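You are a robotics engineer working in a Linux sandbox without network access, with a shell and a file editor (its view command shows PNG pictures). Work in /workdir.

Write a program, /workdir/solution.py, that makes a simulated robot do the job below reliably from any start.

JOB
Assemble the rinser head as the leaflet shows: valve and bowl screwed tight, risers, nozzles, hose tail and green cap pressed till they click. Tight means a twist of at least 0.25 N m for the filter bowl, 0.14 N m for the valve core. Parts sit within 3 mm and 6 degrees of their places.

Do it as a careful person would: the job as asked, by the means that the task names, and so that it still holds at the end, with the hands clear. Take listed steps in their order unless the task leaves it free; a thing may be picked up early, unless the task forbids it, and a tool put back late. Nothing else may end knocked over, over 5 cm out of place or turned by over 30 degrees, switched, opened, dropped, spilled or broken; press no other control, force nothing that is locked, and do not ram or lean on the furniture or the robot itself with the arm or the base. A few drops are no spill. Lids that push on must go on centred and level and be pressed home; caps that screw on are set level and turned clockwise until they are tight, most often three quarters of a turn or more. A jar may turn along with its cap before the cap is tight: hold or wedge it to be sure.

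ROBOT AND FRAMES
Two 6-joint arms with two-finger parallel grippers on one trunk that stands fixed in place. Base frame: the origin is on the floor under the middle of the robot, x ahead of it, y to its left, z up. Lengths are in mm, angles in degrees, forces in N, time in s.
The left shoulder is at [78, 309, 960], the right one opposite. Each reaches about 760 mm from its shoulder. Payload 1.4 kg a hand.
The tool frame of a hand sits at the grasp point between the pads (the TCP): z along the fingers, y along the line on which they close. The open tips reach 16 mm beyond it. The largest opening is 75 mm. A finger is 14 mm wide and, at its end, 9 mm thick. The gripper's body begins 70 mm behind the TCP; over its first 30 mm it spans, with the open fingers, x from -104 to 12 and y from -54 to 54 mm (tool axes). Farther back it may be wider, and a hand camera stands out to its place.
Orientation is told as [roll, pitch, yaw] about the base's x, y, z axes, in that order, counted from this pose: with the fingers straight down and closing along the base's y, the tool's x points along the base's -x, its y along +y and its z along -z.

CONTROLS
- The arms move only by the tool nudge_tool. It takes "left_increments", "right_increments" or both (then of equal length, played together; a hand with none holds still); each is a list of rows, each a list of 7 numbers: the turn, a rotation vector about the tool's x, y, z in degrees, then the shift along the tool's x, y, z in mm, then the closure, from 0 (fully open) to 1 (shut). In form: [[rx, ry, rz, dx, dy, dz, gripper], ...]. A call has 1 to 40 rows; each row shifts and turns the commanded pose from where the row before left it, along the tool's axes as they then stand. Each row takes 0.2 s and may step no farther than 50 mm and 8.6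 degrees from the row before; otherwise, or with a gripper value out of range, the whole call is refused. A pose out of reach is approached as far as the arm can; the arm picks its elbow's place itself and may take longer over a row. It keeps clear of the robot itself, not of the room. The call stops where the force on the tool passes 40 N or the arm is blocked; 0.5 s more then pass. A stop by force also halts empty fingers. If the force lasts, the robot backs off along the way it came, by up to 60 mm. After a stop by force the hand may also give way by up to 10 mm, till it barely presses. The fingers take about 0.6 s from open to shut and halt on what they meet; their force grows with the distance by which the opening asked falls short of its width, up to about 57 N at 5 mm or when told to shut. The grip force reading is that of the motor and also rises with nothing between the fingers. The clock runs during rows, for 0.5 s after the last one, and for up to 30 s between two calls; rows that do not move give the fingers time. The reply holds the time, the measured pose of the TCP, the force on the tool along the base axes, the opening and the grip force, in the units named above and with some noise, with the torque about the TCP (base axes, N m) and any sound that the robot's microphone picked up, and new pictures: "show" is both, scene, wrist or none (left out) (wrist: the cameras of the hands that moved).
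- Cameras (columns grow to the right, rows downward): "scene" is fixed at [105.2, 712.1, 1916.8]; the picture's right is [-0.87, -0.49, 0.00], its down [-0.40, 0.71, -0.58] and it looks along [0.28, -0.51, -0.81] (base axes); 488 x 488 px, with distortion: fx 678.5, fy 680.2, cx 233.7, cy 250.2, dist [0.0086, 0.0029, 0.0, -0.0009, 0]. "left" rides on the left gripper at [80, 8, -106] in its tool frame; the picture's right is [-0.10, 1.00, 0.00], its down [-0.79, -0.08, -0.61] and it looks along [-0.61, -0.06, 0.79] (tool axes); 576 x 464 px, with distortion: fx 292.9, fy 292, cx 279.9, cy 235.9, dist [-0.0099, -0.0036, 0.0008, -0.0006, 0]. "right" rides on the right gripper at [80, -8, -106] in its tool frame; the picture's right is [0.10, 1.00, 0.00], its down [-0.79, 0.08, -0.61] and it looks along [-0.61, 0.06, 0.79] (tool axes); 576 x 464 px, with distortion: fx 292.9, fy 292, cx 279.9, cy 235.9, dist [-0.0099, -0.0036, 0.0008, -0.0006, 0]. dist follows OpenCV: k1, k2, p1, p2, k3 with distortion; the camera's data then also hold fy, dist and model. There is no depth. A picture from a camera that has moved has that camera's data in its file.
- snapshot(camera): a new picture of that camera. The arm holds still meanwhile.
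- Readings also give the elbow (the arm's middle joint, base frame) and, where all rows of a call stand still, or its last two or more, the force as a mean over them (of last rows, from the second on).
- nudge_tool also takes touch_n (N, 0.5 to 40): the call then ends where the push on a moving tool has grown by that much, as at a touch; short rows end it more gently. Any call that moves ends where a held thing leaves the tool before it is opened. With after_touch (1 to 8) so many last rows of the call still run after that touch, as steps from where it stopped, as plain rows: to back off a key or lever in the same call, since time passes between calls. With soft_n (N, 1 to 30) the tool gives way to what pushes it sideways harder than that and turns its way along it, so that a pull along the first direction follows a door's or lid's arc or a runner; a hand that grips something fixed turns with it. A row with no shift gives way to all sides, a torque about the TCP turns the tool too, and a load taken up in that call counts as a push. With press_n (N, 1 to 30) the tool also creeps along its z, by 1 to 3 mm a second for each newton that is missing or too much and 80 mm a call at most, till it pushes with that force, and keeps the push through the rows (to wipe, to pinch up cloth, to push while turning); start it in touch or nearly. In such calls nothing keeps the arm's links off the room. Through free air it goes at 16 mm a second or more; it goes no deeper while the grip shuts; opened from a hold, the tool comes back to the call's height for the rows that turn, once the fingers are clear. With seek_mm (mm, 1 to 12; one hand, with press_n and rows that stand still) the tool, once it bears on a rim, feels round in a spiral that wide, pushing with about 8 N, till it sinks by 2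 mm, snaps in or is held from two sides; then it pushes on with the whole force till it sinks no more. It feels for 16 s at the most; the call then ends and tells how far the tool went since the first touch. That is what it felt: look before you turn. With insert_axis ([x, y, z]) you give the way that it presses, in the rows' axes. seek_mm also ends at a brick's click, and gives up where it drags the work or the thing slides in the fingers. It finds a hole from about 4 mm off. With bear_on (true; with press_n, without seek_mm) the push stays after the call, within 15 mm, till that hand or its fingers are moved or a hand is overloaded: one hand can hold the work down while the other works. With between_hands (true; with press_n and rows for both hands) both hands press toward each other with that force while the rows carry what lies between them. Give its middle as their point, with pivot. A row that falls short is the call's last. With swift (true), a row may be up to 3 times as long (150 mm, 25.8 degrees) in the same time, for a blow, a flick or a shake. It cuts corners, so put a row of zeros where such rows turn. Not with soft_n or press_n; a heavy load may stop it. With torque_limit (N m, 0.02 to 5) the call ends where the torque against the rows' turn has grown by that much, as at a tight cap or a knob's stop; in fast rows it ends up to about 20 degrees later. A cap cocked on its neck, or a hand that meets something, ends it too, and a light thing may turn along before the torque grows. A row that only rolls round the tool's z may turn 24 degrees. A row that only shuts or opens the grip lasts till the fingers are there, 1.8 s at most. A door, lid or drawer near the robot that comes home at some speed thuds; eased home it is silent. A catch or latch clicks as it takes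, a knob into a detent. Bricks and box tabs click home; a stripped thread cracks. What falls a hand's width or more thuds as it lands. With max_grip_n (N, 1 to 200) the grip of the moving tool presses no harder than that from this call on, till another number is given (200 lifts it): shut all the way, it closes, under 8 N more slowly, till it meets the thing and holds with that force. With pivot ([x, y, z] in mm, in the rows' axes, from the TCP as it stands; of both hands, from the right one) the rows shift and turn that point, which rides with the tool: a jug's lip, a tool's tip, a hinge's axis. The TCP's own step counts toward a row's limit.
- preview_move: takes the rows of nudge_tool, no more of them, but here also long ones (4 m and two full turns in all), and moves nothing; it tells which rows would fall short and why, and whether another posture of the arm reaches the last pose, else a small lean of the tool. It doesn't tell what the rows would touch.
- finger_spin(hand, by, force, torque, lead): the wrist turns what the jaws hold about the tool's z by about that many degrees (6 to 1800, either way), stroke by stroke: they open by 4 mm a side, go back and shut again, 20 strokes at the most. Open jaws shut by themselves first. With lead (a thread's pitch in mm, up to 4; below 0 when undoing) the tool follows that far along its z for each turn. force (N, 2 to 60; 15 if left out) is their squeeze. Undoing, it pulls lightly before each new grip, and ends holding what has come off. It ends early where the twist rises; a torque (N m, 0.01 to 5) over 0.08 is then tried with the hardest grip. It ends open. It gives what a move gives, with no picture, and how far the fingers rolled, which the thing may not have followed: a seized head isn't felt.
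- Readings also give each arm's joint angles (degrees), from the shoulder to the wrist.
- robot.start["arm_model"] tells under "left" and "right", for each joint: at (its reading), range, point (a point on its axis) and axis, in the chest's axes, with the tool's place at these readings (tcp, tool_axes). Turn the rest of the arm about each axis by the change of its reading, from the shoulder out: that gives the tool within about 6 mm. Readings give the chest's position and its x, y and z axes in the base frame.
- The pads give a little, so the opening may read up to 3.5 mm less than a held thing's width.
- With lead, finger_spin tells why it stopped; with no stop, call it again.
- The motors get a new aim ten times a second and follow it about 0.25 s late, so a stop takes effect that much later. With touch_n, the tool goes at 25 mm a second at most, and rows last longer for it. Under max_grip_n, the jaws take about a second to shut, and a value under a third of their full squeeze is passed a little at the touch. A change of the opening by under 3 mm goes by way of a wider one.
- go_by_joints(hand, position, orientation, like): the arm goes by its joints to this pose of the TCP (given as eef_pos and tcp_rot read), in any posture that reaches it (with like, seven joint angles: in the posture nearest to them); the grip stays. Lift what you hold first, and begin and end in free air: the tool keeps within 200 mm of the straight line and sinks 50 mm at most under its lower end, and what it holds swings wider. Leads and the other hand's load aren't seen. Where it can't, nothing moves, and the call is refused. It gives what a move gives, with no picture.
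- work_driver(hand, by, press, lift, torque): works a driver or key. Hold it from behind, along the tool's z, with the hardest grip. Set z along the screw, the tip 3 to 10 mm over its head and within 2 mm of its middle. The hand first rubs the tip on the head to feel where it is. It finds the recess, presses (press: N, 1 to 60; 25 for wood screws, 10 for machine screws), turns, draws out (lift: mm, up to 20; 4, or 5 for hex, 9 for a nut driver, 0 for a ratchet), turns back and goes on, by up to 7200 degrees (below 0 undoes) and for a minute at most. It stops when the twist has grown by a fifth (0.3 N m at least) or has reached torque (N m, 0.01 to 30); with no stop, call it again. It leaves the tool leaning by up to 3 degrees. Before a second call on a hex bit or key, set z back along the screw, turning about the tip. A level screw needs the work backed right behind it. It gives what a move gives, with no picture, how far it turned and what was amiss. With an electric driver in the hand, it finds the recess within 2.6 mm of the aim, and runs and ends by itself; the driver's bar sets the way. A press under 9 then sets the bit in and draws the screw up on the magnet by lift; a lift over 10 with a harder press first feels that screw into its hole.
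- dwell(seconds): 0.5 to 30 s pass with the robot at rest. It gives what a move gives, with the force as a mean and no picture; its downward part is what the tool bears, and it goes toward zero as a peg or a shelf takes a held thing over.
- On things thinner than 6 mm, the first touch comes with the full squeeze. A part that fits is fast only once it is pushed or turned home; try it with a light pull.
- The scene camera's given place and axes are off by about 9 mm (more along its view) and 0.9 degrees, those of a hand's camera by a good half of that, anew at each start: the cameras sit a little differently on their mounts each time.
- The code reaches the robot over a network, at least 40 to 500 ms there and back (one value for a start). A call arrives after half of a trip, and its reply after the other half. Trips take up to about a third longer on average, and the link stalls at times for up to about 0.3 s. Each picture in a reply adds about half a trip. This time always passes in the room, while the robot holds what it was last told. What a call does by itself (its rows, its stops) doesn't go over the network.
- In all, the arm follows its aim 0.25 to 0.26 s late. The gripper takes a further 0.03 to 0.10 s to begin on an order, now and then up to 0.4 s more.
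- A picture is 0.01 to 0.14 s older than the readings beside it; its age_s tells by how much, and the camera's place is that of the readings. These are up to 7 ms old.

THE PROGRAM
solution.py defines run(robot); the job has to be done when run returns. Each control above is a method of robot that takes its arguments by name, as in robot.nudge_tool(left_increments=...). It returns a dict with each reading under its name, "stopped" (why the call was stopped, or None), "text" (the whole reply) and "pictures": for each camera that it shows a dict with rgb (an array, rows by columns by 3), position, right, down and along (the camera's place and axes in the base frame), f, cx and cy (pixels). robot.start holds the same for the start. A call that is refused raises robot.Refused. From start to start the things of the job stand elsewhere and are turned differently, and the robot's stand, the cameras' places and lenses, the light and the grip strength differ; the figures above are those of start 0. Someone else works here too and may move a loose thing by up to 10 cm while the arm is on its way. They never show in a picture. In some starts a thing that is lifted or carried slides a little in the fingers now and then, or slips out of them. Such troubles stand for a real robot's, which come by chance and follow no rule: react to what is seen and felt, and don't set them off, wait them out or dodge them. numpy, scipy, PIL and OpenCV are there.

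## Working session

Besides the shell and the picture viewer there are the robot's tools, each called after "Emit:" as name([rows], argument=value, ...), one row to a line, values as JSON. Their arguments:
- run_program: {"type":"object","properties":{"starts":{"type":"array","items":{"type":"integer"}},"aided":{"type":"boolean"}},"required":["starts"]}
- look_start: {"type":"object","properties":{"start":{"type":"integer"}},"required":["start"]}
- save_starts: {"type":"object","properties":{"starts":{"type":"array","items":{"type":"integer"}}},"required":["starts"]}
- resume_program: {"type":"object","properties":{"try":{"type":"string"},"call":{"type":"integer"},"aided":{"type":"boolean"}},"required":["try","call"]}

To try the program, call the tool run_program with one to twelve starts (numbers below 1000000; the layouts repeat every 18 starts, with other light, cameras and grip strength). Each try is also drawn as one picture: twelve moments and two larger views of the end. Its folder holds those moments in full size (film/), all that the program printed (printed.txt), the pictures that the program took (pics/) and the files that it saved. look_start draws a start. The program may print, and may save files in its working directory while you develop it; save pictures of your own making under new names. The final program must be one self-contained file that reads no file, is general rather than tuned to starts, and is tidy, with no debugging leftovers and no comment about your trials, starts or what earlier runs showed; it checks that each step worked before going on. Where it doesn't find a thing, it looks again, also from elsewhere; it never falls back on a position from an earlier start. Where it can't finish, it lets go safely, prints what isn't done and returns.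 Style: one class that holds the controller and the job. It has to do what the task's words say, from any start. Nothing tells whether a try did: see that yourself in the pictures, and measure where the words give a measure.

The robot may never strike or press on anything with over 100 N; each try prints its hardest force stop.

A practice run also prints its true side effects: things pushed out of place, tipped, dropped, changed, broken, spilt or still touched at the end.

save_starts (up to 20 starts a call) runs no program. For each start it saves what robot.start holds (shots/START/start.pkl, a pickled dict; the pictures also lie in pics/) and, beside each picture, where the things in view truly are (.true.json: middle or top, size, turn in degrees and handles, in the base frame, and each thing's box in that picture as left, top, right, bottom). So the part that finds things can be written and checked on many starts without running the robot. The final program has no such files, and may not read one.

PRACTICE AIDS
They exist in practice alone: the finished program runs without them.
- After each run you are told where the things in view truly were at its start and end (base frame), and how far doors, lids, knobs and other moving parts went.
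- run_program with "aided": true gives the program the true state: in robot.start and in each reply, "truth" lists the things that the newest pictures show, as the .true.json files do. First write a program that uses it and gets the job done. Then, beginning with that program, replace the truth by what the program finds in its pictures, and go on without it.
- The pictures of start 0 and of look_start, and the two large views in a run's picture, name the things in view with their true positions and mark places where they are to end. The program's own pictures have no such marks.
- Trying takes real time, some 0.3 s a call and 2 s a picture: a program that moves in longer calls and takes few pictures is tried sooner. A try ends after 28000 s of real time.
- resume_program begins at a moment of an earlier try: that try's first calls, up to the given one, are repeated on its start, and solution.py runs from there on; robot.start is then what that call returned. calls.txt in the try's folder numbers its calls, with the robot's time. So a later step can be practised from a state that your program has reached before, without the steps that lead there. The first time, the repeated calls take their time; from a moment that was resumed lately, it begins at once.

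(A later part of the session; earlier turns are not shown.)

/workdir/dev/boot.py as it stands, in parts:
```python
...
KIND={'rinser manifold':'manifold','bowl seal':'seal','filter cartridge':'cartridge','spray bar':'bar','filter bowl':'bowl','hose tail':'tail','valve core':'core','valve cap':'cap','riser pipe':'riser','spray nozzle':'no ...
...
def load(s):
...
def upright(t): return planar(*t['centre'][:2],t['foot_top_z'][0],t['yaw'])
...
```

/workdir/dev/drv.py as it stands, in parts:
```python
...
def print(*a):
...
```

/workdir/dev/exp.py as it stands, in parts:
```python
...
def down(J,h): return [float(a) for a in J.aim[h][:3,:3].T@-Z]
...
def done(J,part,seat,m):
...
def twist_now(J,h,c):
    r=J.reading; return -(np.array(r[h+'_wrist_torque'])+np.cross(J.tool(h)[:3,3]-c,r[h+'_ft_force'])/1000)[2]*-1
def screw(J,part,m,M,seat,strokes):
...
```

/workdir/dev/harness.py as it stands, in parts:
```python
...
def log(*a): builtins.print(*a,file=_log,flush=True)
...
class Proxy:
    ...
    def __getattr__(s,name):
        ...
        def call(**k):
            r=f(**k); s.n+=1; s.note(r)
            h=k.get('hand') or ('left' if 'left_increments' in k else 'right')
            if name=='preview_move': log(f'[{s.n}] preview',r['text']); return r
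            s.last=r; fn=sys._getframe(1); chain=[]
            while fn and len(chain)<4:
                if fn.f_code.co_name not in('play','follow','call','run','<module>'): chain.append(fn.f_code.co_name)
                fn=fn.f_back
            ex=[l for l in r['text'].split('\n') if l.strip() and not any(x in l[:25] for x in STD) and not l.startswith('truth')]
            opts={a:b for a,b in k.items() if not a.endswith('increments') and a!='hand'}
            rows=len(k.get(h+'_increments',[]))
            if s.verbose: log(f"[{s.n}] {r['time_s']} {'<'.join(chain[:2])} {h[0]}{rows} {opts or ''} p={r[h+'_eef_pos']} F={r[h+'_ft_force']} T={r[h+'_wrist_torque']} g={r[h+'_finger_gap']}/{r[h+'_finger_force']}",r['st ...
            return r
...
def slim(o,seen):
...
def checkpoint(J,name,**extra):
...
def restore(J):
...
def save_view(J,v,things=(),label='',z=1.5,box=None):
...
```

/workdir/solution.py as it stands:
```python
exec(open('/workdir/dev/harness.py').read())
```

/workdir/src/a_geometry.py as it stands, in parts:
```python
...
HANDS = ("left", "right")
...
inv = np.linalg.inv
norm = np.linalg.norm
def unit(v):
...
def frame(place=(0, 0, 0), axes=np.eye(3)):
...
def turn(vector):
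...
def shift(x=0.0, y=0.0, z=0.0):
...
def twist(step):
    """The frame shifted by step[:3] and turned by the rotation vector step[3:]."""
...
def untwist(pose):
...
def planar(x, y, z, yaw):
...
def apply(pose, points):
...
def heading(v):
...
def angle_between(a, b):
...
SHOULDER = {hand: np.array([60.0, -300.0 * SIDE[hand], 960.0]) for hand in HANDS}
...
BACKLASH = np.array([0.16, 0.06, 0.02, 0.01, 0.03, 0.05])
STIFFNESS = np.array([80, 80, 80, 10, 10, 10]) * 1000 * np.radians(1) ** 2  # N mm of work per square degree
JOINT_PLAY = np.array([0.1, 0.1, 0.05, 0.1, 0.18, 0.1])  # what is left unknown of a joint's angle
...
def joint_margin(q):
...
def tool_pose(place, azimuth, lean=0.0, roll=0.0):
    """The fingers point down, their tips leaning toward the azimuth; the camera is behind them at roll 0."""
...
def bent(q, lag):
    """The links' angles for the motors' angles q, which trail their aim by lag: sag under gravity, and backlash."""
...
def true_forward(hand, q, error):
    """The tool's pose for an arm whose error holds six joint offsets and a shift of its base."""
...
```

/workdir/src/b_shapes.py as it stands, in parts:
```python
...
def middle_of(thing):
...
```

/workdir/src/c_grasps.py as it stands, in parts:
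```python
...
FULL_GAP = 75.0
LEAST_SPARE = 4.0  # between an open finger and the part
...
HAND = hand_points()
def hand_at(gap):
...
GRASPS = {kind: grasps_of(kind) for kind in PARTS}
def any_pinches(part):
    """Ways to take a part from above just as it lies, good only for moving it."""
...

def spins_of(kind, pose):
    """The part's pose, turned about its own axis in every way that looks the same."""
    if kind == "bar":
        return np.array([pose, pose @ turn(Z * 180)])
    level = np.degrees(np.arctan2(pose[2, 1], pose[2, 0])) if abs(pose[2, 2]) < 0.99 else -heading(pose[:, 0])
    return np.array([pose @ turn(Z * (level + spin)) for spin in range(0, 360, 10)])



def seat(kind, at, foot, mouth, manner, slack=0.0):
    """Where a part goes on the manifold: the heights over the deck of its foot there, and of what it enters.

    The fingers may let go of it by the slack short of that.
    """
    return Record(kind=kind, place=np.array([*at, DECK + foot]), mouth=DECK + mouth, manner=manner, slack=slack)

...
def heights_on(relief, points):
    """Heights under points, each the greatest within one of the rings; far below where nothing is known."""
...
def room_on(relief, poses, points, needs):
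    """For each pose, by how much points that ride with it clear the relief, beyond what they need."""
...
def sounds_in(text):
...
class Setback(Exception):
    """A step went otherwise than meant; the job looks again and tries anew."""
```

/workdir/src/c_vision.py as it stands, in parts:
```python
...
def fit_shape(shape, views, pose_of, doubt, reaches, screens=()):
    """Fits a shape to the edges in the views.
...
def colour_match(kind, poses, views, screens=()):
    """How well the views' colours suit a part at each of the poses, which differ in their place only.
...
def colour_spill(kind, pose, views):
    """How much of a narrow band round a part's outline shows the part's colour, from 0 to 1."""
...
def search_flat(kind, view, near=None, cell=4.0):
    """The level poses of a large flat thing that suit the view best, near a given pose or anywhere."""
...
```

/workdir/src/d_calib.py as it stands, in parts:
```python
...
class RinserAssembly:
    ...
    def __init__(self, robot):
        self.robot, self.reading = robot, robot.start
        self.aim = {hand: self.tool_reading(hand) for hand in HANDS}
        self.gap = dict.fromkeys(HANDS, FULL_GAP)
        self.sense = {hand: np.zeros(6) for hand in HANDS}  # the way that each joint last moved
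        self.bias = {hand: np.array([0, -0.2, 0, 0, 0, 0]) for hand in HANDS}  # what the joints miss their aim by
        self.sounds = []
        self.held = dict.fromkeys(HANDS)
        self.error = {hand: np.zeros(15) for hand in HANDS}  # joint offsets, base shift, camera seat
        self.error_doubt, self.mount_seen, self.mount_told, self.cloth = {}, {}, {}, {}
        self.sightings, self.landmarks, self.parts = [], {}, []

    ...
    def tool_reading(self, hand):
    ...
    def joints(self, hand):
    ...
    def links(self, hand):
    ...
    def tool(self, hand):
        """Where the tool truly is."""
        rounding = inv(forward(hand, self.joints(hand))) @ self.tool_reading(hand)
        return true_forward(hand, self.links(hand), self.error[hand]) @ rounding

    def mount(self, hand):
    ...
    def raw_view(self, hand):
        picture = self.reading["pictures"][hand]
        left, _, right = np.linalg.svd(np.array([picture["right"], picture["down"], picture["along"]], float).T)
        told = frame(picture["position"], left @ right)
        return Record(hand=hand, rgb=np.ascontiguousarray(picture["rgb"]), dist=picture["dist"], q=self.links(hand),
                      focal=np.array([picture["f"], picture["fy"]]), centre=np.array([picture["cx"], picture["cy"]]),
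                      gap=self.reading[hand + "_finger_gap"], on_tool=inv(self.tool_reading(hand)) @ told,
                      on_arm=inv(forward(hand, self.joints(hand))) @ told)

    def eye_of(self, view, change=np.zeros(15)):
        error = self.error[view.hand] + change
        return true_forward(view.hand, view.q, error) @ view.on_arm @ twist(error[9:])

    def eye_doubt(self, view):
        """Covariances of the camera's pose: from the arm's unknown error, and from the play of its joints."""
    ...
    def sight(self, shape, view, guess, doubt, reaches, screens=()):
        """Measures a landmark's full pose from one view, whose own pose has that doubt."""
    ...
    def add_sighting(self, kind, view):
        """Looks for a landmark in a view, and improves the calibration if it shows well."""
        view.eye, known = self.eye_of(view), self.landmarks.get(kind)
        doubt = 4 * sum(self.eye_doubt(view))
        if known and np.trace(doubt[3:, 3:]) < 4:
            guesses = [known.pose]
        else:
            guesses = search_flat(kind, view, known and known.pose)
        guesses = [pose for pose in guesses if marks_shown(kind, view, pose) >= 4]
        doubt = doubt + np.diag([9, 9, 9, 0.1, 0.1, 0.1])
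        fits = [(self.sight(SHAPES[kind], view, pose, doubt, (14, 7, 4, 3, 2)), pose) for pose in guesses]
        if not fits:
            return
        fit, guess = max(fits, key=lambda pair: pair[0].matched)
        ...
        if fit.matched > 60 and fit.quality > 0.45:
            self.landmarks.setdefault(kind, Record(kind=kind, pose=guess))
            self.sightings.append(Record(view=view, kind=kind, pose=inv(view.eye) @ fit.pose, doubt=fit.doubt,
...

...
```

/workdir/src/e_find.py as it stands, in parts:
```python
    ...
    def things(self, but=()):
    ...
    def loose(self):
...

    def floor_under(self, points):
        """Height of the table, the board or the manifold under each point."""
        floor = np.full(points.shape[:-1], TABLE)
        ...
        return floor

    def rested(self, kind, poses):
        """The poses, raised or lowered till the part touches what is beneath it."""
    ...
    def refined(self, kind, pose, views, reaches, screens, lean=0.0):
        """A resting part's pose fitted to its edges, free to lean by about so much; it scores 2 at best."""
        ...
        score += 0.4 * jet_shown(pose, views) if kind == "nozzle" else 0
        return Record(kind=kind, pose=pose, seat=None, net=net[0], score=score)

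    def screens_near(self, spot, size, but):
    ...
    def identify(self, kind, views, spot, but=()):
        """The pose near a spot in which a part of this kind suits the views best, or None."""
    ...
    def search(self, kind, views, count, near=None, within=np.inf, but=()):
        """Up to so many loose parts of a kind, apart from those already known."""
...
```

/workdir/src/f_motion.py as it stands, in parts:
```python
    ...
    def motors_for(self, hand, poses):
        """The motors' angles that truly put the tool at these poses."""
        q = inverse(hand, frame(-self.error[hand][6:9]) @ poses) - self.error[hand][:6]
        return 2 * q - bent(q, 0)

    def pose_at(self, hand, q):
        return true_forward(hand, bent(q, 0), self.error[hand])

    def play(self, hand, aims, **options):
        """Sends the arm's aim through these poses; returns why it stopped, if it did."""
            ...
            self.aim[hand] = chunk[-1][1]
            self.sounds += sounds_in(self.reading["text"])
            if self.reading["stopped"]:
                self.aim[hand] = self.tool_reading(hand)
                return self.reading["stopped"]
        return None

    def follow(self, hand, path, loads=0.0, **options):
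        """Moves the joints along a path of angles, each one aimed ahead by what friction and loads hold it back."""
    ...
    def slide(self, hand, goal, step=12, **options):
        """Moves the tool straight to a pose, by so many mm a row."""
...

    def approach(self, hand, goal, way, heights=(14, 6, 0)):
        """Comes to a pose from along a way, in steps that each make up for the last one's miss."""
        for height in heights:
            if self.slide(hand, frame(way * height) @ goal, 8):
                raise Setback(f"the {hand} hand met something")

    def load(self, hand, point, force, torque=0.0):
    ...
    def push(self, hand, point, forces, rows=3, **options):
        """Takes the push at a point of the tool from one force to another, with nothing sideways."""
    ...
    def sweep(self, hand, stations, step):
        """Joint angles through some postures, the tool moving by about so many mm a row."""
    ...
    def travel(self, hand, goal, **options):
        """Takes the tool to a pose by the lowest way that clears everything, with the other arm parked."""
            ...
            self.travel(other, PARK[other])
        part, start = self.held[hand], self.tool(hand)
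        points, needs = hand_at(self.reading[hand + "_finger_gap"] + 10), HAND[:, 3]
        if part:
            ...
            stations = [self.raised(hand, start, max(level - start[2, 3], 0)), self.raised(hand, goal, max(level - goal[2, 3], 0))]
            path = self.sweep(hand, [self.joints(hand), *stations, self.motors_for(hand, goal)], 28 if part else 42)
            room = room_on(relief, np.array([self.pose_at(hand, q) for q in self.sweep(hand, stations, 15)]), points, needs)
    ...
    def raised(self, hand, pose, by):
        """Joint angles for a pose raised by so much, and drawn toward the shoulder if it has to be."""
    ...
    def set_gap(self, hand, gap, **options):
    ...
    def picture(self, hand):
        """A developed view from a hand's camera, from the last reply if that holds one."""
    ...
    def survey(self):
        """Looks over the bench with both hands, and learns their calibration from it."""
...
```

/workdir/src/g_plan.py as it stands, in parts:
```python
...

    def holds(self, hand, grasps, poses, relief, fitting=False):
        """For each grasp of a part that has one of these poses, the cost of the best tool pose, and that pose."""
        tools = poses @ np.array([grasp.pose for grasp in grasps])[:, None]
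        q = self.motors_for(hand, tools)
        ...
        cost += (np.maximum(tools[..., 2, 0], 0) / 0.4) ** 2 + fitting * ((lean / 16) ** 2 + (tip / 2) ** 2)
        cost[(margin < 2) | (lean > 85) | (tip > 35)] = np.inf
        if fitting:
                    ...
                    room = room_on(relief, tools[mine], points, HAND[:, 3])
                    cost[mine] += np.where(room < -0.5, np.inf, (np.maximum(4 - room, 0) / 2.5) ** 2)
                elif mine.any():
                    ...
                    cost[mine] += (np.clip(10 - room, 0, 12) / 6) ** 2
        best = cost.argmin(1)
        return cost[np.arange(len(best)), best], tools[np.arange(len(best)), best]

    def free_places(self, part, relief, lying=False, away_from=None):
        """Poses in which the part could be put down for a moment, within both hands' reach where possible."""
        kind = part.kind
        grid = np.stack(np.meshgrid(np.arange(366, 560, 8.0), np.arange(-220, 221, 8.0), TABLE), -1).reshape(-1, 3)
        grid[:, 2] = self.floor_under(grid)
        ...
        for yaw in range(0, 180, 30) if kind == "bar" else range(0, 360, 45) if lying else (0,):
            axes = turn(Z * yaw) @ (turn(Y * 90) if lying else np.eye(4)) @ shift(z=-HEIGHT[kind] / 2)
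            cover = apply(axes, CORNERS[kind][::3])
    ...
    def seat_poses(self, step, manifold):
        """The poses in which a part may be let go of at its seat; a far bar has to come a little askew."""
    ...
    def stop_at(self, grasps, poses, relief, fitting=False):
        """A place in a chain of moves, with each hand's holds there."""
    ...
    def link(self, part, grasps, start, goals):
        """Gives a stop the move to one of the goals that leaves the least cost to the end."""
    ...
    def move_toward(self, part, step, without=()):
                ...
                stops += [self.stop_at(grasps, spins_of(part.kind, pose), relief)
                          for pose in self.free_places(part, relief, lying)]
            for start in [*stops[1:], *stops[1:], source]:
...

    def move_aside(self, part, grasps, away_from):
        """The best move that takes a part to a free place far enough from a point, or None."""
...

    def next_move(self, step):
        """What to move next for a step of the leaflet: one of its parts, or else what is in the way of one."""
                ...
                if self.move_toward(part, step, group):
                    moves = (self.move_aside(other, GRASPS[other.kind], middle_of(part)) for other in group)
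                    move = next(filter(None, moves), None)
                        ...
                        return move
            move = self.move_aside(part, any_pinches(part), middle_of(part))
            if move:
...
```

View /workdir/runs/011_start4/film.png

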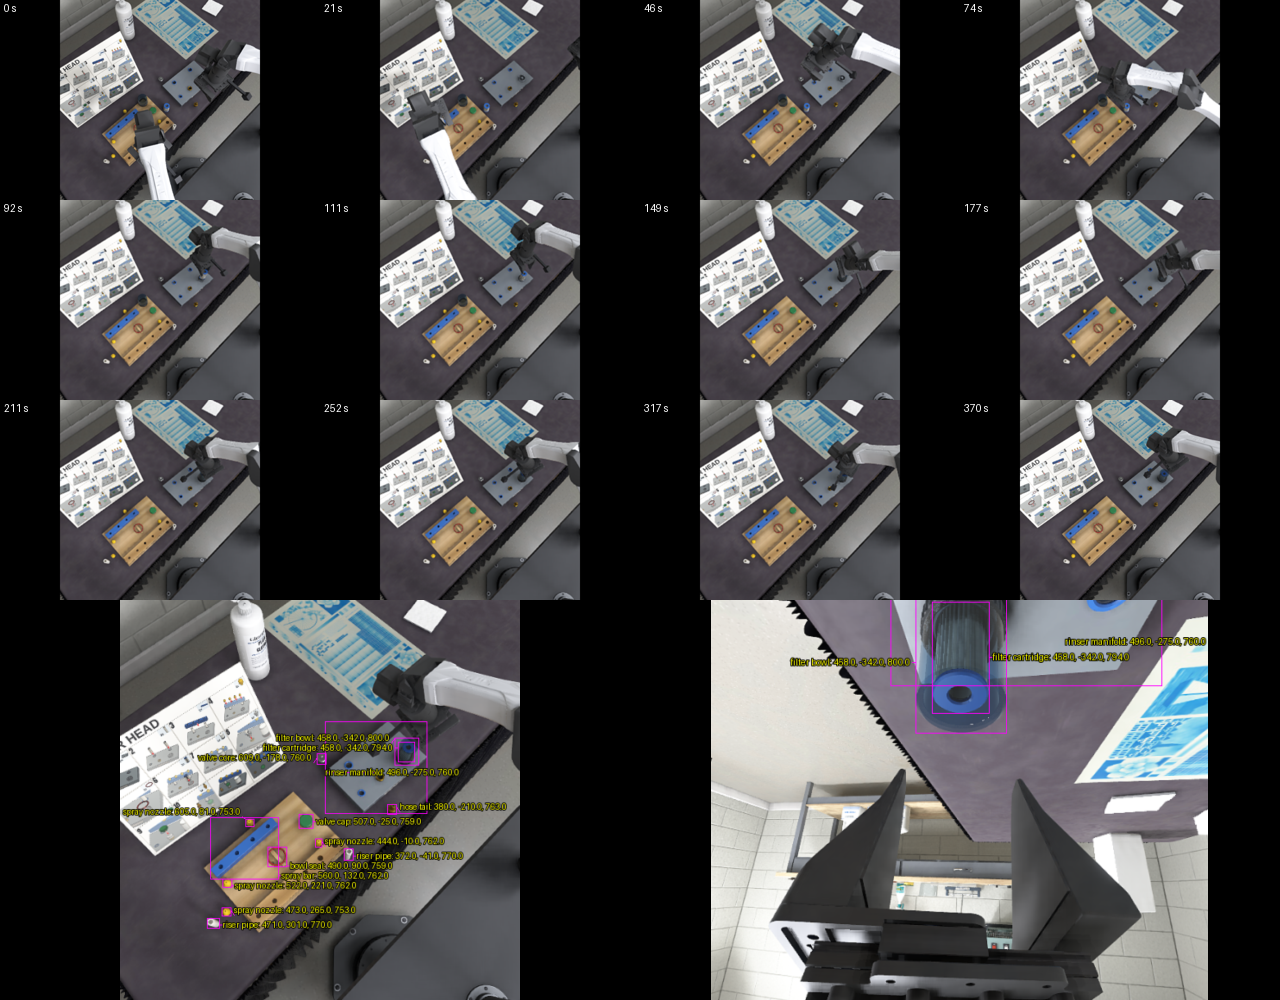

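```bash
cd /workdir && python - <<'EOF'
import re
def sub(f,a,b,n=1):
    s=open(f).read(); assert s.count(a)>=1,(f,a); open(f,'w').write(s.replace(a,b) if n==0 else s.replace(a,b,n))
f='src/d_calib.py'
sub(f,"""        self.bias = {hand: np.array([0, -0.2, 0, 0, 0, 0]) for hand in HANDS}  # what the joints miss their aim by
        self.sounds = []
""","""        self.bias = dict.fromkeys(HANDS, USUAL_BIAS)  # what the joints miss their aim by, hereabouts
        self.fix = dict.fromkeys(HANDS, np.eye(4))  # what the calibration is off by, hereabouts
        self.clicks = 0  # those heard to take, less those heard to let go
""")
sub(f,"return true_forward(hand, self.links(hand), self.error[hand]) @ rounding","return self.fix[hand] @ true_forward(hand, self.links(hand), self.error[hand]) @ rounding")
sub(f,"return true_forward(view.hand, view.q, error) @ view.on_arm @ twist(error[9:])","return self.fix[view.hand] @ true_forward(view.hand, view.q, error) @ view.on_arm @ twist(error[9:])")
sub('src/a_geometry.py',"STIFFNESS =","USUAL_BIAS = np.array([0, -0.2, 0, 0, 0, 0])\nSTIFFNESS =")
f='src/f_motion.py'
sub(f,"frame(-self.error[hand][6:9]) @ poses)","frame(-self.error[hand][6:9]) @ inv(self.fix[hand]) @ poses)")
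sub(f,"return true_forward(hand, bent(q, 0), self.error[hand])","return self.fix[hand] @ true_forward(hand, bent(q, 0), self.error[hand])")
sub(f,"""            self.sounds += sounds_in(self.reading["text"])
            if self.reading["stopped"]:
                self.aim[hand] = self.tool_reading(hand)
                return self.reading["stopped"]
        return None
""","""            sounds = sounds_in(self.reading["text"])
            self.clicks += sounds.count("snap") - sounds.count("pop")
            if self.reading["stopped"]:
                self.aim[hand] = self.tool_reading(hand)
            self.check_hold(hand)
            if self.reading["stopped"]:
                return self.reading["stopped"]
        return None

    def check_hold(self, hand):
        part = self.held[hand]
        if part and self.reading[hand + "_finger_gap"] < 0.4 * part.width:
            self.held[hand] = None
            if part.seat is None:
                part.pose, part.lost = self.rested(part.kind, self.tool(hand) @ part.in_hand), True
            raise Setback(f"the {part.kind} slipped out of the fingers")
""")
sub(f,"""    def approach(self, hand, goal, way, heights=(14, 6, 0)):
        \"\"\"Comes to a pose from along a way, in steps that each make up for the last one's miss.\"\"\"
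        for height in heights:
            if self.slide(hand, frame(way * height) @ goal, 8):
                raise Setback(f"the {hand} hand met something")
""","""    def approach(self, hand, goal, way, heights, **options):
        \"\"\"Comes toward a pose along a way through free air, in steps that each make up for the last one's miss.\"\"\"
        for height in heights:
            pose = frame(way * height) @ goal
            stop = self.slide(hand, pose, 8, **(options if height == heights[-1] else {}))
            if stop or norm(self.tool(hand)[:3, 3] - pose[:3, 3]) > 12:
                raise Setback(f"the {hand} hand met something")
            miss = self.motors_for(hand, pose) - self.motors_for(hand, self.tool(hand))
            self.bias[hand] = np.clip(self.bias[hand] + 0.6 * np.nan_to_num(miss), -1.2, 1.2)
""")
sub(f,"""        part, start = self.held[hand], self.tool(hand)
""","""        self.fix[hand], self.bias[hand] = np.eye(4), USUAL_BIAS
        part, start = self.held[hand], self.tool(hand)
""")
sub(f,"points, needs = hand_at(self.reading[hand + \"_finger_gap\"] + 10), HAND[:, 3]","points, needs = hand_at(max(self.reading[hand + \"_finger_gap\"], self.gap[hand]) + 10), HAND[:, 3]")
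sub(f,"*stations, self.motors_for(hand, goal)]","*stations, self.raised(hand, goal, 0)]")
f='src/e_find.py'
sub(f,"seat=None, net=net[0]","seat=None, lost=False, net=net[0]")
f='src/g_plan.py'
sub(f,'''    def holds(self, hand, grasps, poses, relief, fitting=False):
        """For each grasp of a part that has one of these poses, the cost of the best tool pose, and that pose."""
''','''    def hold_costs(self, hand, grasps, poses, relief, fitting=False):
        """For each grasp and each pose of a part, how awkward that is for the hand, and the tool's pose."""
''')
sub(f,'''        best = cost.argmin(1)
        return cost[np.arange(len(best)), best], tools[np.arange(len(best)), best]

    def free_places(self, part, relief, lying=False, away_from=None):
        """Poses in which the part could be put down for a moment, within both hands' reach where possible."""
        kind = part.kind
''','''        return cost, tools

    def holds(self, hand, grasps, poses, relief, fitting=False):
        """For each grasp of a part that may have any of these poses, the least cost and the tool's pose for it."""
        cost, tools = self.hold_costs(hand, grasps, poses, relief, fitting)
        best = np.arange(len(cost)), cost.argmin(1)
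        return cost[best], tools[best]

    def free_places(self, kind, stance, relief, away_from=None):
        """Poses in which a part could be put down so tilted, within both hands' reach where possible."""
        stance, lying = frame(axes=stance[:3, :3]), stance[2, 2] < 0.9
''')
sub(f,"axes = turn(Z * yaw) @ (turn(Y * 90) if lying else np.eye(4)) @ shift(z=-HEIGHT[kind] / 2)","axes = turn(Z * yaw) @ stance @ shift(z=-HEIGHT[kind] / 2)")
sub(f,"self.free_places(part, relief, lying)]","self.free_places(part.kind, turn(Y * 90 * lying), relief)]")
s=open(f).read()
a=s.index("    def move_aside"); b=s.index("    def next_move")
s=s[:a]+'''    def move_aside(self, part, away_from):
        """The best move that takes a part, just as it lies, to a free place far enough from a point, or None."""
        relief, grasps = self.relief([part]), any_pinches(part)
        stops = [self.stop_at(grasps, turns_of(part.kind, pose), relief)
                 for pose in self.free_places(part.kind, part.pose, relief, away_from)]
        for stop in stops:
            stop.rest = 0
        source = self.stop_at(grasps, part.pose[None], relief)
        self.link(part, grasps, source, stops)
        return source.move

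'''+s[b:]
s=s.replace("self.move_aside(other, GRASPS[other.kind], middle_of(part))","self.move_aside(other, middle_of(part))").replace("self.move_aside(part, any_pinches(part), middle_of(part))","self.move_aside(part, middle_of(part))")
open(f,'w').write(s+"\n")
f='src/c_grasps.py'
sub(f,'''for spin in range(0, 360, 10)])


''','''for spin in range(0, 360, 10)])


def turns_of(kind, pose):
    """The part's pose, turned about the vertical as far as it keeps to the same patch of floor."""
    middle = apply(pose, Z * HEIGHT[kind] / 2)
    yaws = range(0, 360, 15 if kind != "bar" and abs(pose[2, 2]) > 0.9 else 180)
    return np.array([frame(middle) @ turn(Z * yaw) @ frame(-middle) @ pose for yaw in yaws])

''')
EOF
cat > src/h_job.py <<'EOF'
    # ------------------------------------------------------------ keeping track of things

    def take_bearings(self, view, kinds=LANDMARKS):
        """Corrects where a hand is thought to be by the nearest landmark that shows well in its view."""
        doubt = 2 * sum(self.eye_doubt(view)) + np.diag([2, 2, 1, 0.02, 0.02, 0.02])
        known = [self.landmarks[kind] for kind in kinds if kind in self.landmarks]
        for thing in sorted(known, key=lambda thing: norm(thing.pose[:3, 3] - self.tool(view.hand)[:3, 3])):
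            fit = self.sight(SHAPES[thing.kind], view, thing.pose, doubt, (8, 4, 3, 2, 1.5, 1.5), self.parts)
            change = thing.pose @ inv(fit.pose)
            tip = self.tool(view.hand)[:3, 3]
            if fit.matched > 45 and fit.quality > 0.5 and norm(apply(change, tip) - tip) < 10:
                self.fix[view.hand], view.eye = change @ self.fix[view.hand], change @ view.eye
                return True
        return False

    def views_of(self, point, distance):
        """Yields views of a point from ever other sides, with an empty hand where one can get there."""
        relief, taken = self.relief(self.held.values()), []
        options = []
        for hand, swing, lean in itertools.product(HANDS, range(-90, 91, 30), range(-15, 46, 15)):
            pose = tool_pose(point, heading(point - SHOULDER[hand]) + swing, lean) @ shift(z=-distance)
            margin = joint_margin(self.motors_for(hand, pose))
            if margin > 3 and room_on(relief, pose[None], hand_at(FULL_GAP), HAND[:, 3])[0] > 25:
                cost = abs(lean) / 15 + abs(swing) / 90 + 10 / margin + 9 * bool(self.held[hand])
                options.append((cost + norm(self.tool(hand)[:3, 3] - point) / 250, hand, pose))
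        for _, hand, pose in sorted(options, key=lambda option: option[0]):
            if all(angle_between(pose[:3, 0], other[:3, 0]) > 55 for other in taken):
                taken.append(pose)
                self.gap[hand] = self.gap[hand] if self.held[hand] else FULL_GAP
                self.travel(hand, pose, show="wrist")
                view = self.picture(hand)
                self.take_bearings(view)
                yield view

    def look_for(self, kind, near=None):
        """Finds one more part of a kind: round a point if one is given, else or then all over the bench."""
        spots = [np.array([x, y, TABLE]) for y in (-330, -110, 110, 330) for x in (420, 580)]
        for spot, most in [(near * [1, 1, 0] + Z * TABLE, 3)] * (near is not None) + [(spot, 2) for spot in spots]:
            views = []
            for view in itertools.islice(self.views_of(spot, 190), most):
                views.append(view)
                found = self.search(kind, views, 1, spot, 170) if len(views) > 1 else []
                if found:
                    self.parts += found
                    return
        raise Setback(f"a {kind} is nowhere to be seen")

    def forget(self, part):
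        self.parts = [other for other in self.parts if other is not part]

    def find_manifold(self):
        """Finds the manifold again after it has been moved."""
        manifold = self.landmarks["manifold"]
        for view in self.views_of(manifold.pose[:3, 3], 210):
            fits = [fit_shape(SHAPES["manifold"], [view], lambda x, pose=pose: pose @ planar(x[0], x[1], x[2], x[3]),
                              [10, 10, 2, 4], (14, 7, 4, 3, 2, 1.5), self.parts)
                    for pose in [manifold.pose, *search_flat("manifold", view)]]
            best = max(fits, key=lambda fit: fit.matched)
            if best.matched > 100 and best.quality > 0.55:
                manifold.pose = shift(z=TABLE - best.pose[2, 3]) @ best.pose
                for part in self.fitted():
                    part.pose = manifold.pose @ frame(part.seat)
                return
        raise Setback("the manifold is nowhere to be seen")

    def notice_gaps(self, view):
        """Marks as lost the loose parts that the view should show and does not."""
        places = np.array([shift(dx, dy) for dx in range(-8, 9, 4) for dy in range(-8, 9, 4)])
        for part in self.loose():
            if norm(middle_of(part) - view.eye[:3, 3]) < 380:
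                net, area = colour_match(part.kind, places @ part.pose, [view], self.things([part]))
                part.lost = part.lost or (area > 150 and net.max() < -0.55 * area)

    def track(self, part, view):
        """Fits a loose part anew to a close view; returns how far it has shifted, or None if it lies otherwise."""
        middle, least = middle_of(part), LEAST_SCORE.get(part.kind, 0.9) - 0.25
        screens = self.screens_near(middle, SIZE[part.kind], [part])
        resting = abs(self.rested(part.kind, part.pose)[2, 3] - part.pose[2, 3]) < 1.5
        same = self.refined(part.kind, part.pose, [view], (10, 5, 3, 2, 1.5), screens, 0 if resting else 1)
        other = self.identify(part.kind, [view], np.r_[middle[:2], self.floor_under(middle)], [part])
        best = other if other and other.score > max(same.score + 0.25, least) else same
        if best.score < least:
            part.lost = True
            return None
        change, part.pose = best.pose @ inv(part.pose), best.pose
        return change if best is same and norm(apply(change, middle) - middle) < 8 else None

    def see_in_hand(self, view):
        """Measures how the held part sits between the fingers, where it may have slid or swivelled."""
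        part, tool = self.held[view.hand], view.eye @ inv(self.mount(view.hand))
        whole = [Record(**{**vars(view), "bench": view.clear})]

        def fitted(guess):
            fit = fit_shape(SHAPES[part.kind], [view], lambda x: tool @ twist(x) @ guess,
                            [3, 0.6, 3, 1, 4.5, 1], (10, 5, 3, 2, 1.5))
            net, area = colour_match(part.kind, fit.pose[None], whole)
            fit.score = fit.quality + net[0] / (area + 15) - 2 * colour_spill(part.kind, fit.pose, whole)
            return fit

        slides = np.array([shift(dx, 0, dz) for dx in range(-12, 13, 3) for dz in range(-12, 13, 3)])
        guesses = np.array([slides @ turn(Y * swivel) @ part.in_hand for swivel in range(-48, 49, 8)])
        nets = np.array([colour_match(part.kind, tool @ row, whole)[0] for row in guesses])
        same, other = fitted(part.in_hand), fitted(guesses[np.unravel_index(nets.argmax(), nets.shape)])
        best = other if other.score > same.score + 0.15 else same
        part.pose, part.in_hand = best.pose, inv(tool) @ best.pose
        return best

    def see_seat(self, view, step):
        """The frame of the manifold as what carries the step's seat has it, which may stand a little askew."""
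        hosts = [part for part in self.fitted() if abs(part.seat[2] + HEIGHT[part.kind] - step.mouth) < 3]
        shape = [Record(**{**vars(solid), "middle": solid.middle + part.seat})
                 for part in hosts for solid in SHAPES[part.kind]]
        manifold = self.landmarks["manifold"].pose
        if not shape:
            return manifold
        fit = fit_shape(shape, [view], lambda x: manifold @ frame(step.place) @ planar(*x) @ frame(-step.place),
                        [1.5, 1.5, 0.5, 0.7], (5, 3, 2, 1.5), [p for p in self.things(hosts) if p.kind != "board"])
        return fit.pose if fit.matched > 25 and fit.quality > 0.4 else manifold

    def see_fitted(self, part, view):
        """The height over its seat at which a fitted part shows, or None if it does not show there."""
        manifold, screens = self.landmarks["manifold"].pose, self.screens_near(middle_of(part), 30, [part])
        fits = [fit_shape(SHAPES[part.kind], [view], lambda x, rise=rise: manifold @ frame(part.seat + Z * rise + x),
                          [0.5, 0.5, 3], (5, 3, 2, 1.5), screens) for rise in (0, 5)]
        best = max(fits, key=lambda fit: fit.matched)
        net, area = colour_match(part.kind, best.pose[None], [Record(**{**vars(view), "bench": view.clear})], screens)
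        shown = best.quality + net[0] / (area + 15) > LEAST_SCORE.get(part.kind, 0.9) - 0.35
        return (inv(manifold) @ best.pose)[2, 3] - part.seat[2] if shown else None

    # ------------------------------------------------------------ picking up and putting down

    def way_back(self, tool):
        """The way back from a tool pose along which the camera keeps the part in sight, per mm of height."""
        return tool[:3, 2] / tool[2, 2] if tool[2, 0] > 0.1 and tool[2, 2] < -0.5 else Z

    def opening(self, part, tool, width):
        """The widest useful opening of the fingers round a part that keeps them clear of other things."""
        relief = self.relief([part])
        gaps = np.minimum(width + 2 * np.array([10, 8, 6, LEAST_SPARE]), FULL_GAP)
        rooms = np.array([room_on(relief, tool[None], hand_at(gap + 3), HAND[:, 3])[0] for gap in gaps])
        return gaps[np.argmax(rooms >= min(rooms.max(), 4) - 0.5)]

    def grip(self, hand, part, width):
        """Shuts the fingers on a part and makes sure that they have it."""
        opening = self.gap[hand]
        self.set_gap(hand, 0)
        if not -6 < self.reading[hand + "_finger_gap"] - width < 3.5:
            self.set_gap(hand, opening)
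            raise Setback(f"the fingers missed the {part.kind}")
        self.held[hand], part.width = part, width
        part.in_hand = inv(self.tool(hand)) @ part.pose

    def pick(self, move):
        """Looks at a part from just above, and lifts it if it still lies as the move has it."""
        hand, part, way = move.hand, move.part, self.way_back(move.pick)
        self.gap[hand] = min(move.grasp.width + 30, FULL_GAP)
        self.travel(hand, frame(way * 55) @ move.pick, show="wrist")
        view = self.picture(hand)
        self.take_bearings(view)
        change = self.track(part, view)
        self.notice_gaps(view)
        if change is None or any(other.lost for other in self.parts):
            return False
        goal = change @ move.pick
        self.gap[hand] = self.opening(part, goal, move.grasp.width)
        self.approach(hand, goal, way, (32, 14))
        if self.slide(hand, goal, 5) or norm(self.tool(hand)[:3, 3] - goal[:3, 3]) > 7:
            raise Setback(f"the fingers met something beside the {part.kind}")
        self.grip(hand, part, move.grasp.width)
        part.in_hand = centred(inv(self.tool(hand)) @ goal @ inv(move.grasp.pose), move.grasp)
        self.follow(hand, self.sweep(hand, [self.joints(hand), self.raised(hand, self.tool(hand), 35)], 12), show="wrist")
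        self.see_in_hand(self.picture(hand))
        return True

    def best_hold(self, hand, poses, fitting=False):
        """Which of these poses the held part can best be brought to as it sits in the fingers, or None."""
        part = self.held[hand]
        grasp = Record(pose=inv(part.in_hand), width=part.width, fits=True)
        cost = self.hold_costs(hand, [grasp], poses, self.relief([part]), fitting, leeway=2.5)[0][0]
        return poses[cost.argmin()] if np.isfinite(cost.min()) else None

    def put(self, hand, place=None):
        """Sets the held part down: at the place if it still can be, else wherever there is room."""
        part = self.held[hand]

        def choices():
            if place is not None:
                yield spins_of(part.kind, place)
            relief = self.relief([part])
            for stance in (np.eye(4), turn(Y * 90))[:1 if part.kind in ("bar", "seal") else 2]:
                yield from (spins_of(part.kind, pose) for pose in self.free_places(part.kind, stance, relief))
            yield from (turns_of(part.kind, pose) for pose in self.free_places(part.kind, part.pose, relief))

        place = next((pose for pose in (self.best_hold(hand, poses) for poses in choices()) if pose is not None), None)
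        if place is None:
            raise Setback(f"there is no place to put the {part.kind} down")
        self.travel(hand, shift(z=30) @ place @ inv(part.in_hand), show="wrist")
        view = self.picture(hand)
        self.see_in_hand(view)
        self.take_bearings(view)
        goal = place @ inv(part.in_hand)
        self.approach(hand, goal, Z, (10,))
        self.slide(hand, shift(z=-3) @ goal, 2.5)
        self.push(hand, part.in_hand[:3, 3], (1, 0), 1)
        part.pose = frame((self.tool(hand) @ part.in_hand - place)[:3, 3] * [1, 1, 0]) @ place
        self.release(hand)

    def release(self, hand, **options):
        """Opens the fingers and draws them back from the part."""
        part, self.held[hand] = self.held[hand], None
        self.set_gap(hand, self.opening(part, self.tool(hand), part.width))
        self.draw_back(hand, **options)

    def draw_back(self, hand, **options):
        tool = self.tool(hand)
        stations = [self.raised(hand, frame(self.way_back(tool) * rise) @ tool, 0) for rise in (0, 20, 55)]
        self.follow(hand, self.sweep(hand, stations, 12), **options)

    # ------------------------------------------------------------ fitting

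    def line_up(self, hand, step):
        """Brings the held part just over its seat; returns the frame there in which it has to go straight down."""
        part, manifold = self.held[hand], self.landmarks["manifold"].pose
        pose = self.best_hold(hand, self.seat_poses(step, manifold), True)
        if pose is None:
            raise Setback(f"the {part.kind} sits awry in the fingers")
        spin = frame(axes=(inv(manifold) @ pose)[:3, :3])
        top = max(step.mouth, heights_on(self.relief([part]), pose[:3, 3])[0] - TABLE)
        seat = manifold @ shift(*step.place[:2])
        self.travel(hand, seat @ shift(z=top + 22) @ spin @ inv(part.in_hand), show="wrist")
        for heights in ((top + 8, step.mouth + 8)[:1 + (top > step.mouth + 5)], ()):
            view = self.picture(hand)
            self.see_in_hand(view)
            if not self.take_bearings(view, ["manifold"]):
                self.landmarks["manifold"].lost = True
                raise Setback("the manifold is not where it was")
            part.pose = self.tool(hand) @ part.in_hand
            seat = self.see_seat(view, step) @ shift(*step.place[:2])
            self.approach(hand, seat @ spin @ inv(part.in_hand), Z, heights, show="wrist")
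        return seat @ spin, frame(axes=seat[:3, :3].T) @ frame(-seat[:3, 3])

    def enter(self, hand, step):
        """Lowers the held part into its seat; where it lands on the rim, it is lifted and tried a little aside."""
        part = self.held[hand]
        stance, to_seat = self.line_up(hand, step)
        span = np.arange(-6, 6.1, 0.5)
        spots = np.stack(np.meshgrid(span, span, 0.0), -1).reshape(-1, 3)
        along = spots @ unit((to_seat @ self.tool(hand))[:3, 0] * [1, 1, 0])
        belief = (1 + along ** 2 / 9 + (norm(spots, axis=1) ** 2 - along ** 2) / 4) ** -3
        catches = 1 / (1 + (norm(spots[:, None] - spots, axis=-1) / 1.4) ** 6)
        low = step.place[2] + step.slack

        def foot():
            return (to_seat @ self.tool(hand) @ part.in_hand)[:3, 3]

        for _ in range(10):
            spot = spots[(catches @ belief).argmax()]
            goal = frame(to_seat[:3, :3].T @ spot) @ stance @ inv(part.in_hand)
            for height in (5, 4, 3.5, 3, 2.5):
                self.approach(hand, goal, Z, (step.mouth + height,))
                if height < 5 and norm((foot() - spot)[:2]) < 0.7:
                    break
            self.slide(hand, shift(z=max(low - 3, step.mouth - 10)) @ goal, 1.5)
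            if foot()[2] < (step.mouth + max(low, step.mouth - 9)) / 2:
                goal = shift(z=low - 3 - foot()[2]) @ self.tool(hand)
                self.slide(hand, goal, 1.5)
                return foot()[2] - step.place[2]
            belief *= 1 - 0.85 / (1 + (norm((spots - foot())[:, :2], axis=1) / 1.4) ** 6)
            self.slide(hand, shift(z=step.mouth + 8) @ goal, 4)
        self.slide(hand, shift(z=step.mouth + 25) @ goal, 8)
        raise Setback(f"the {part.kind} does not find its way in")

    def press(self, hand, clicks):
        """Pushes the held part down ever harder till so many clicks have taken."""
        foot, last = self.held[hand].in_hand[:3, 3], 2
        for force in (8, 13, 18, 24, 30):
            if self.clicks >= clicks or self.push(hand, foot, (last, force), 4):
                break
            last = force
        self.push(hand, foot, (min(last, 12), 0), 3)

    def fit(self, hand, step):
        """Takes the held part to its seat, clicks it home if it is that sort, and looks whether it sits there."""
        part, clicks = self.held[hand], self.clicks + (step.manner == "click")
        self.enter(hand, step)
        part.step, part.seat, part.fast = step, step.place.copy(), False
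        part.pose = self.landmarks["manifold"].pose @ frame(part.seat)
        self.press(hand, clicks)
        self.release(hand, show="wrist")
        view = self.picture(hand)
        self.take_bearings(view, ["manifold"])
        rise = self.see_fitted(part, view)
        if rise is None:
            part.step, part.seat, part.lost = None, None, True
            raise Setback(f"the {part.kind} did not stay in its seat")
        part.fast = step.manner != "screw"

    # ------------------------------------------------------------ screwing

    def stroke_for(self, part):
        """The hand and its tool poses for the longest easy clockwise stroke on a fitted part."""
        relief, ways = self.relief([part]), []
        grasps = [grasp for grasp in GRASPS[part.kind] if grasp.fits and grasp.pose[2, 2] < -0.6]
        poses = np.array([part.pose @ turn(-Z * spin) for spin in range(0, 360, 6)])
        for hand in HANDS:
            costs, tools = self.hold_costs(hand, grasps, poses, relief)
            for grasp, cost, row in zip(grasps, costs, tools):
                order = np.roll(np.arange(len(cost)), -cost.argmax())
                for easy, run in itertools.groupby(order, lambda k, cost=cost: cost[k] < 9):
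                    run = list(run)
                    if easy and len(run) > 3:
                        ways.append((cost[run].mean() + grasp.cost + 200 / len(run), hand, grasp, row[run]))
        if not ways:
            raise Setback(f"no grasp can turn the {part.kind}")
        return min(ways, key=lambda way: way[0])[1:]

    def twist_on(self, hand, part):
        """The twist with which the held part resists a clockwise turn."""
        lever = (self.tool(hand)[:3, 3] - part.pose[:3, 3]) / 1000
        return (self.reading[hand + "_wrist_torque"] + np.cross(lever, self.reading[hand + "_ft_force"]))[2]

    # ------------------------------------------------------------ the job

    def tidy_up(self):
        """Empties the hands, and finds again whatever is not where it was thought to be."""
        for hand in HANDS:
            part = self.held[hand]
            if part and part.seat is not None:
                self.release(hand)
            elif part:
                self.put(hand)
        if self.landmarks["manifold"].lost:
            self.find_manifold()
            self.landmarks["manifold"].lost = False
        for part in [part for part in self.parts if part.lost]:
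            self.forget(part)
            self.look_for(part.kind, middle_of(part))

    def advance(self, step):
        """Does the next thing that a step of the leaflet needs; returns whether the step is done."""
        self.tidy_up()
        part = next((part for part in self.fitted() if part.step is step), None)
        if part:
            if not part.fast:
                self.tighten(part)
            return part.fast
        if not any(part.kind == step.kind for part in self.loose()):
            self.look_for(step.kind)
        move = self.next_move(step)
        if self.pick(move):
            if move.final:
                self.fit(move.hand, step)
            else:
                self.put(move.hand, move.place)
        return False

    def carry_out(self, step):
        trouble = Setback("it takes too many moves")
        for _ in range(16):
            try:
                if self.advance(step):
                    return
            except Setback as setback:
                trouble = setback
        raise trouble
EOF
python - <<'EOF'
import os; os.chdir('/workdir')
def sub(f,a,b,n=1):
    s=open(f).read(); assert s.count(a)>=1,(f,a); open(f,'w').write(s.replace(a,b,n))
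sub('src/g_plan.py','def hold_costs(self, hand, grasps, poses, relief, fitting=False):','def hold_costs(self, hand, grasps, poses, relief, fitting=False, leeway=0.0):')
sub('src/g_plan.py','cost[(margin < 2) |','cost[(margin < 2 - leeway) |')
sub('src/g_plan.py','np.where(room < -0.5, np.inf','np.where(room < -0.5 - leeway, np.inf')
sub('src/e_find.py','''    def floor_under''','''    def fitted(self):
        return [part for part in self.parts if part.seat is not None]

    def floor_under''')
sub('src/d_calib.py','Record(kind=kind, pose=guess))','Record(kind=kind, pose=guess, lost=False))')
sub('src/c_grasps.py','''def spins_of''','''def centred(in_hand, grasp):
    """A part's pose in the tool's frame, once the shutting fingers have centred it and turned it square to them."""
    miss = untwist(in_hand @ grasp.pose)
    return twist(miss * [1, 0, 1, 0, 1, 0]) @ inv(grasp.pose)


def spins_of''')
EOF
```

```text
(no output)
```

```bash
cd /workdir && cat > dev/exp.py <<'EOF'
START=int(os.getcwd().split('start')[-1].split('_')[0])
def tru(J,kind,near):
    T=[t for t in J.robot.last.get('truth') or [] if KIND.get(t['name'])==kind]
    if not T: return None
    return min(T,key=lambda t:norm(near-np.array(t['centre'])))
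def say(J,part,label,*more):
    t=tru(J,part.kind,middle_of(part)); M=tru(J,'manifold',np.zeros(3))
    if t is None: return log('  ##',label,part.kind,middle_of(part).round(1),*more)
    c=np.array(t['centre'])
    rel=(apply(inv(upright(M)),c)-Z*(DECK+HEIGHT[part.kind]/2)).round(1) if M and norm(c-M['centre'])<170 else ''
    log('  ##',label,part.kind,'err',(middle_of(part)-c).round(1),'tilt %.1f/%d'%(angle_between(part.pose[:3,2],Z),t['tilt']),'yaw',t['yaw'],rel,*more)
class Dev(RinserAssembly):
    def picture(s,hand):
        s._v=super().picture(hand); return s._v
    def take_bearings(s,view,kinds=LANDMARKS):
        a=s.tool(view.hand)[:3,3]; ok=super().take_bearings(view,kinds); log('  bearings',ok,(s.tool(view.hand)[:3,3]-a).round(1))
        if not ok and len(kinds)==1: save_view(s,view,[('manifold',s.landmarks['manifold'].pose)],'nobear')
        return ok
    def track(s,part,view):
        a=middle_of(part); c=super().track(part,view); say(s,part,'track',(middle_of(part)-a).round(1),'same' if c is not None else 'LOST' if part.lost else 'OTHER')
        save_view(s,view,[(part.kind,part.pose)],'look '+part.kind); return c
    def see_in_hand(s,view):
        p=s.held[view.hand]; b=p.in_hand; f=super().see_in_hand(view); d=untwist(p.in_hand@inv(b))
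        say(s,p,'held','d',d[[0,1,2,4]].round(1),'q %.2f s %.2f'%(f.quality,f.score)); save_view(s,view,[(p.kind,p.pose)],'held '+p.kind); return f
    def see_seat(s,view,step):
        P=super().see_seat(view,step); M=s.landmarks['manifold'].pose
        if P is not M: log('  seat',(apply(inv(M)@P,step.place)-step.place).round(1))
        return P
    def see_fitted(s,part,view):
        r=super().see_fitted(part,view); say(s,part,'FITTED','rise',r and round(r,1),'clicks',s.clicks); save_view(s,view,[(part.kind,part.pose)],'fitted '+part.kind); return r
    def notice_gaps(s,view):
        super().notice_gaps(view)
        for p in s.parts:
            if p.lost: say(s,p,'GAP')
    def next_move(s,step):
        m=super().next_move(step); d=lambda T:f"{np.degrees(np.arccos(-T[2,2]))*np.sign(T[2,0]):.0f}"
        log('MOVE',m.part.kind,m.hand,'final' if m.final else 'to %s'%m.place[:3,3].round(),d(m.pick),'>',d(m.place@m.grasp.pose),'cost %.0f'%m.cost,'t',s.reading['time_s']); return m
    def line_up(s,hand,step):
        s._l=super().line_up(hand,step); s._step=step; return s._l
    def slide(s,hand,goal,step=12,**o):
        a=s.foot(hand); r=super().slide(hand,goal,step,**o)
        if sys._getframe(1).f_code.co_name=='enter' and step<2: log('  foot',a,'->',s.foot(hand),'F',s.reading[hand+'_ft_force'])
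        return r
    def foot(s,hand):
        if s.held[hand] and hasattr(s,'_l'): return ((s._l[1]@s.tool(hand)@s.held[hand].in_hand)[:3,3]-Z*s._step.place[2]).round(1)
    def push(s,hand,point,forces,rows=3,**o):
        r=super().push(hand,point,forces,rows,**o)
        if sys._getframe(1).f_code.co_name=='press': log('  push',forces[1],s.foot(hand),'F',s.reading[hand+'_ft_force'],'clicks',s.clicks)
        return r
    def advance(s,step):
        try: return super().advance(step)
        except Setback as e: log('SETBACK',e,'|',' '.join(f.name for f in traceback.extract_tb(e.__traceback__)[2:])); raise
    def look_for(s,kind,near=None):
        log('LOOKFOR',kind,near); super().look_for(kind,near); say(s,s.parts[-1],'found')
    def __getstate__(s): return {}
def begin(robot):
    J=Dev(robot); robot.verbose=0
    if restore(J) is None:
        views=J.survey()
        for kind,count in PARTS.items(): J.parts+=J.search(kind,views,count)
        log('FOUND',len(J.parts),[(p.kind,round(angle_between(p.pose[:3,2],Z))) for p in J.parts if p.pose[2,2]<.999])
        for s in J.sightings: slim(s.view,{})
        J.sightings=[]; del views; mark(J,'survey')
    else:
        for p in J.fitted(): p.step=next(t for t in LEAFLET if t.kind==p.kind and norm(t.place-p.step.place)<1e-6)
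    return J
def mark(J,name):
    J.play('right',[J.aim['right']]); J.__dict__.pop('_v',0); checkpoint(J,name)
exec(open('/workdir/dev/exp_now.py').read())
EOF
cat > dev/exp_now.py <<'EOF'
def tighten(s,part):
    hand,grasp,tools=s.stroke_for(part); log('STROKE',hand,len(tools)*6,'lean',angle_between(-tools[0][:3,2],Z).round(),grasp.pose[:3,3])
    s.gap[hand]=grasp.width+16; s.travel(hand,frame(s.way_back(tools[0])*55)@tools[0],show='wrist'); s.take_bearings(s.picture(hand),['manifold'])
    s.approach(hand,tools[0],s.way_back(tools[0]),(30,12,0)); pitch={'bowl':1.5,'core':1}[part.kind]; total=0; drop=0
    for k in range(16):
        P=shift(z=-drop)@tools
        if k: s.follow(hand,s.motors_for(hand,P[::-3])); s.approach(hand,P[0],Z,(0,))
        s.grip(hand,part,grasp.width); tip=part.in_hand[:3,3]; Q=s.motors_for(hand,P)
        loads=np.array([s.load(hand,tip,4)]*len(Q))
        stop=s.follow(hand,Q,loads,torque_limit=0.15,show='wrist')
        n=np.argmin([norm(t[:3,:3]-s.tool(hand)[:3,:3]) for t in P]); total+=6*n; drop=pitch*total/360
        say(s,part,f'stroke {k} total {total}','twist %.2f'%s.twist_on(hand,part),'off',(s.tool(hand)-P[n])[:3,3].round(1),s.reading[hand+'_ft_force'],s.reading[hand+'_finger_gap'],stop or '')
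        if stop and len(P)-n>8: break
        s.push(hand,tip,(4,0),1); s.held[hand]=None; s.set_gap(hand,grasp.width+16)
    mark(s,'tightish'); T=s.tool(hand); c=part.pose[:3,3]
    for a in range(2,46,2):
        g=frame(c)@turn(-Z*a)@frame(-c)@T; s.follow(hand,s.motors_for(hand,g[None]),s.load(hand,tip,4),show='wrist'); M=tru(s,'manifold',c)
        say(s,part,f'a {a}','turned %.1f'%-untwist(s.tool(hand)@inv(T))[5],'twist %.2f'%s.twist_on(hand,part),M and M['yaw'],sounds_in(s.reading['text']) or '')
        if START in(3,4) and s.twist_on(hand,part)>.55: break
    s.push(hand,tip,(4,0),2); part.seat=part.seat-Z*drop; part.pose=shift(z=-drop)@part.pose; s.release(hand,show='wrist'); s.see_fitted(part,s.picture(hand)); part.fast=True
Dev.tighten=tighten
def experiment(robot):
    J=begin(robot)
    steps={0:[10],3:[10],4:[7,8,9],8:[7,8,9],13:range(7),16:range(7)}[START]
    for i in steps:
        J.carry_out(LEAFLET[i]); mark(J,f'step {i}')
EOF
python - <<'EOF'
import os; os.chdir('/workdir')
s=open('dev/harness.py').read()
s=s.replace("            if s.verbose: log(","            if s.verbose or r['stopped'] or ex: log(")
s=s.replace("p={r[h+'_eef_pos']} F={r[h+'_ft_force']} T={r[h+'_wrist_torque']} g=","F={r[h+'_ft_force']} g=").replace("r['stopped'] or '',*[e[:400] for e in ex])","*([e[:300] for e in ex] or [r['stopped'] or '']))")
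s=s.replace("opts={a:b for a,b in k.items() if not a.endswith('increments') and a!='hand'}","opts={a:b for a,b in k.items() if not a.endswith('increments') and a not in('hand','show')}")
open('dev/harness.py','w').write(s)
EOF
grep -n "heard\|picture" runs/011_start3/log.txt | head -3; rm -f cache/ck/*; mkdir -p /tmp/x/t_start0 && cd /tmp/x/t_start0 && python -c "exec(open('/workdir/solution.py').read()); print('ok')"
```

```text
273:[168] 351.5 set_gap<release r2  p=[395.3, -335.1, 816.8] F=[0.1, 0.2, 0.0] T=[-0.01, 0.03, -0.01] g=47.9/0.1  heard: thud
274:[169] 353.3 slide<release r6 {'show': 'wrist'} p=[394.7, -335.8, 872.7] F=[-0.8, -0.2, -0.3] T=[0.0, -0.01, 0.03] g=47.9/0.1  heard: thud
296:[180] 382.1 slide<seat_it r14  p=[411.7, -268.6, 789.6] F=[0.6, -0.2, 1.1] T=[-0.08, 0.02, -0.03] g=18.2/51.9  heard: snap
ok
```

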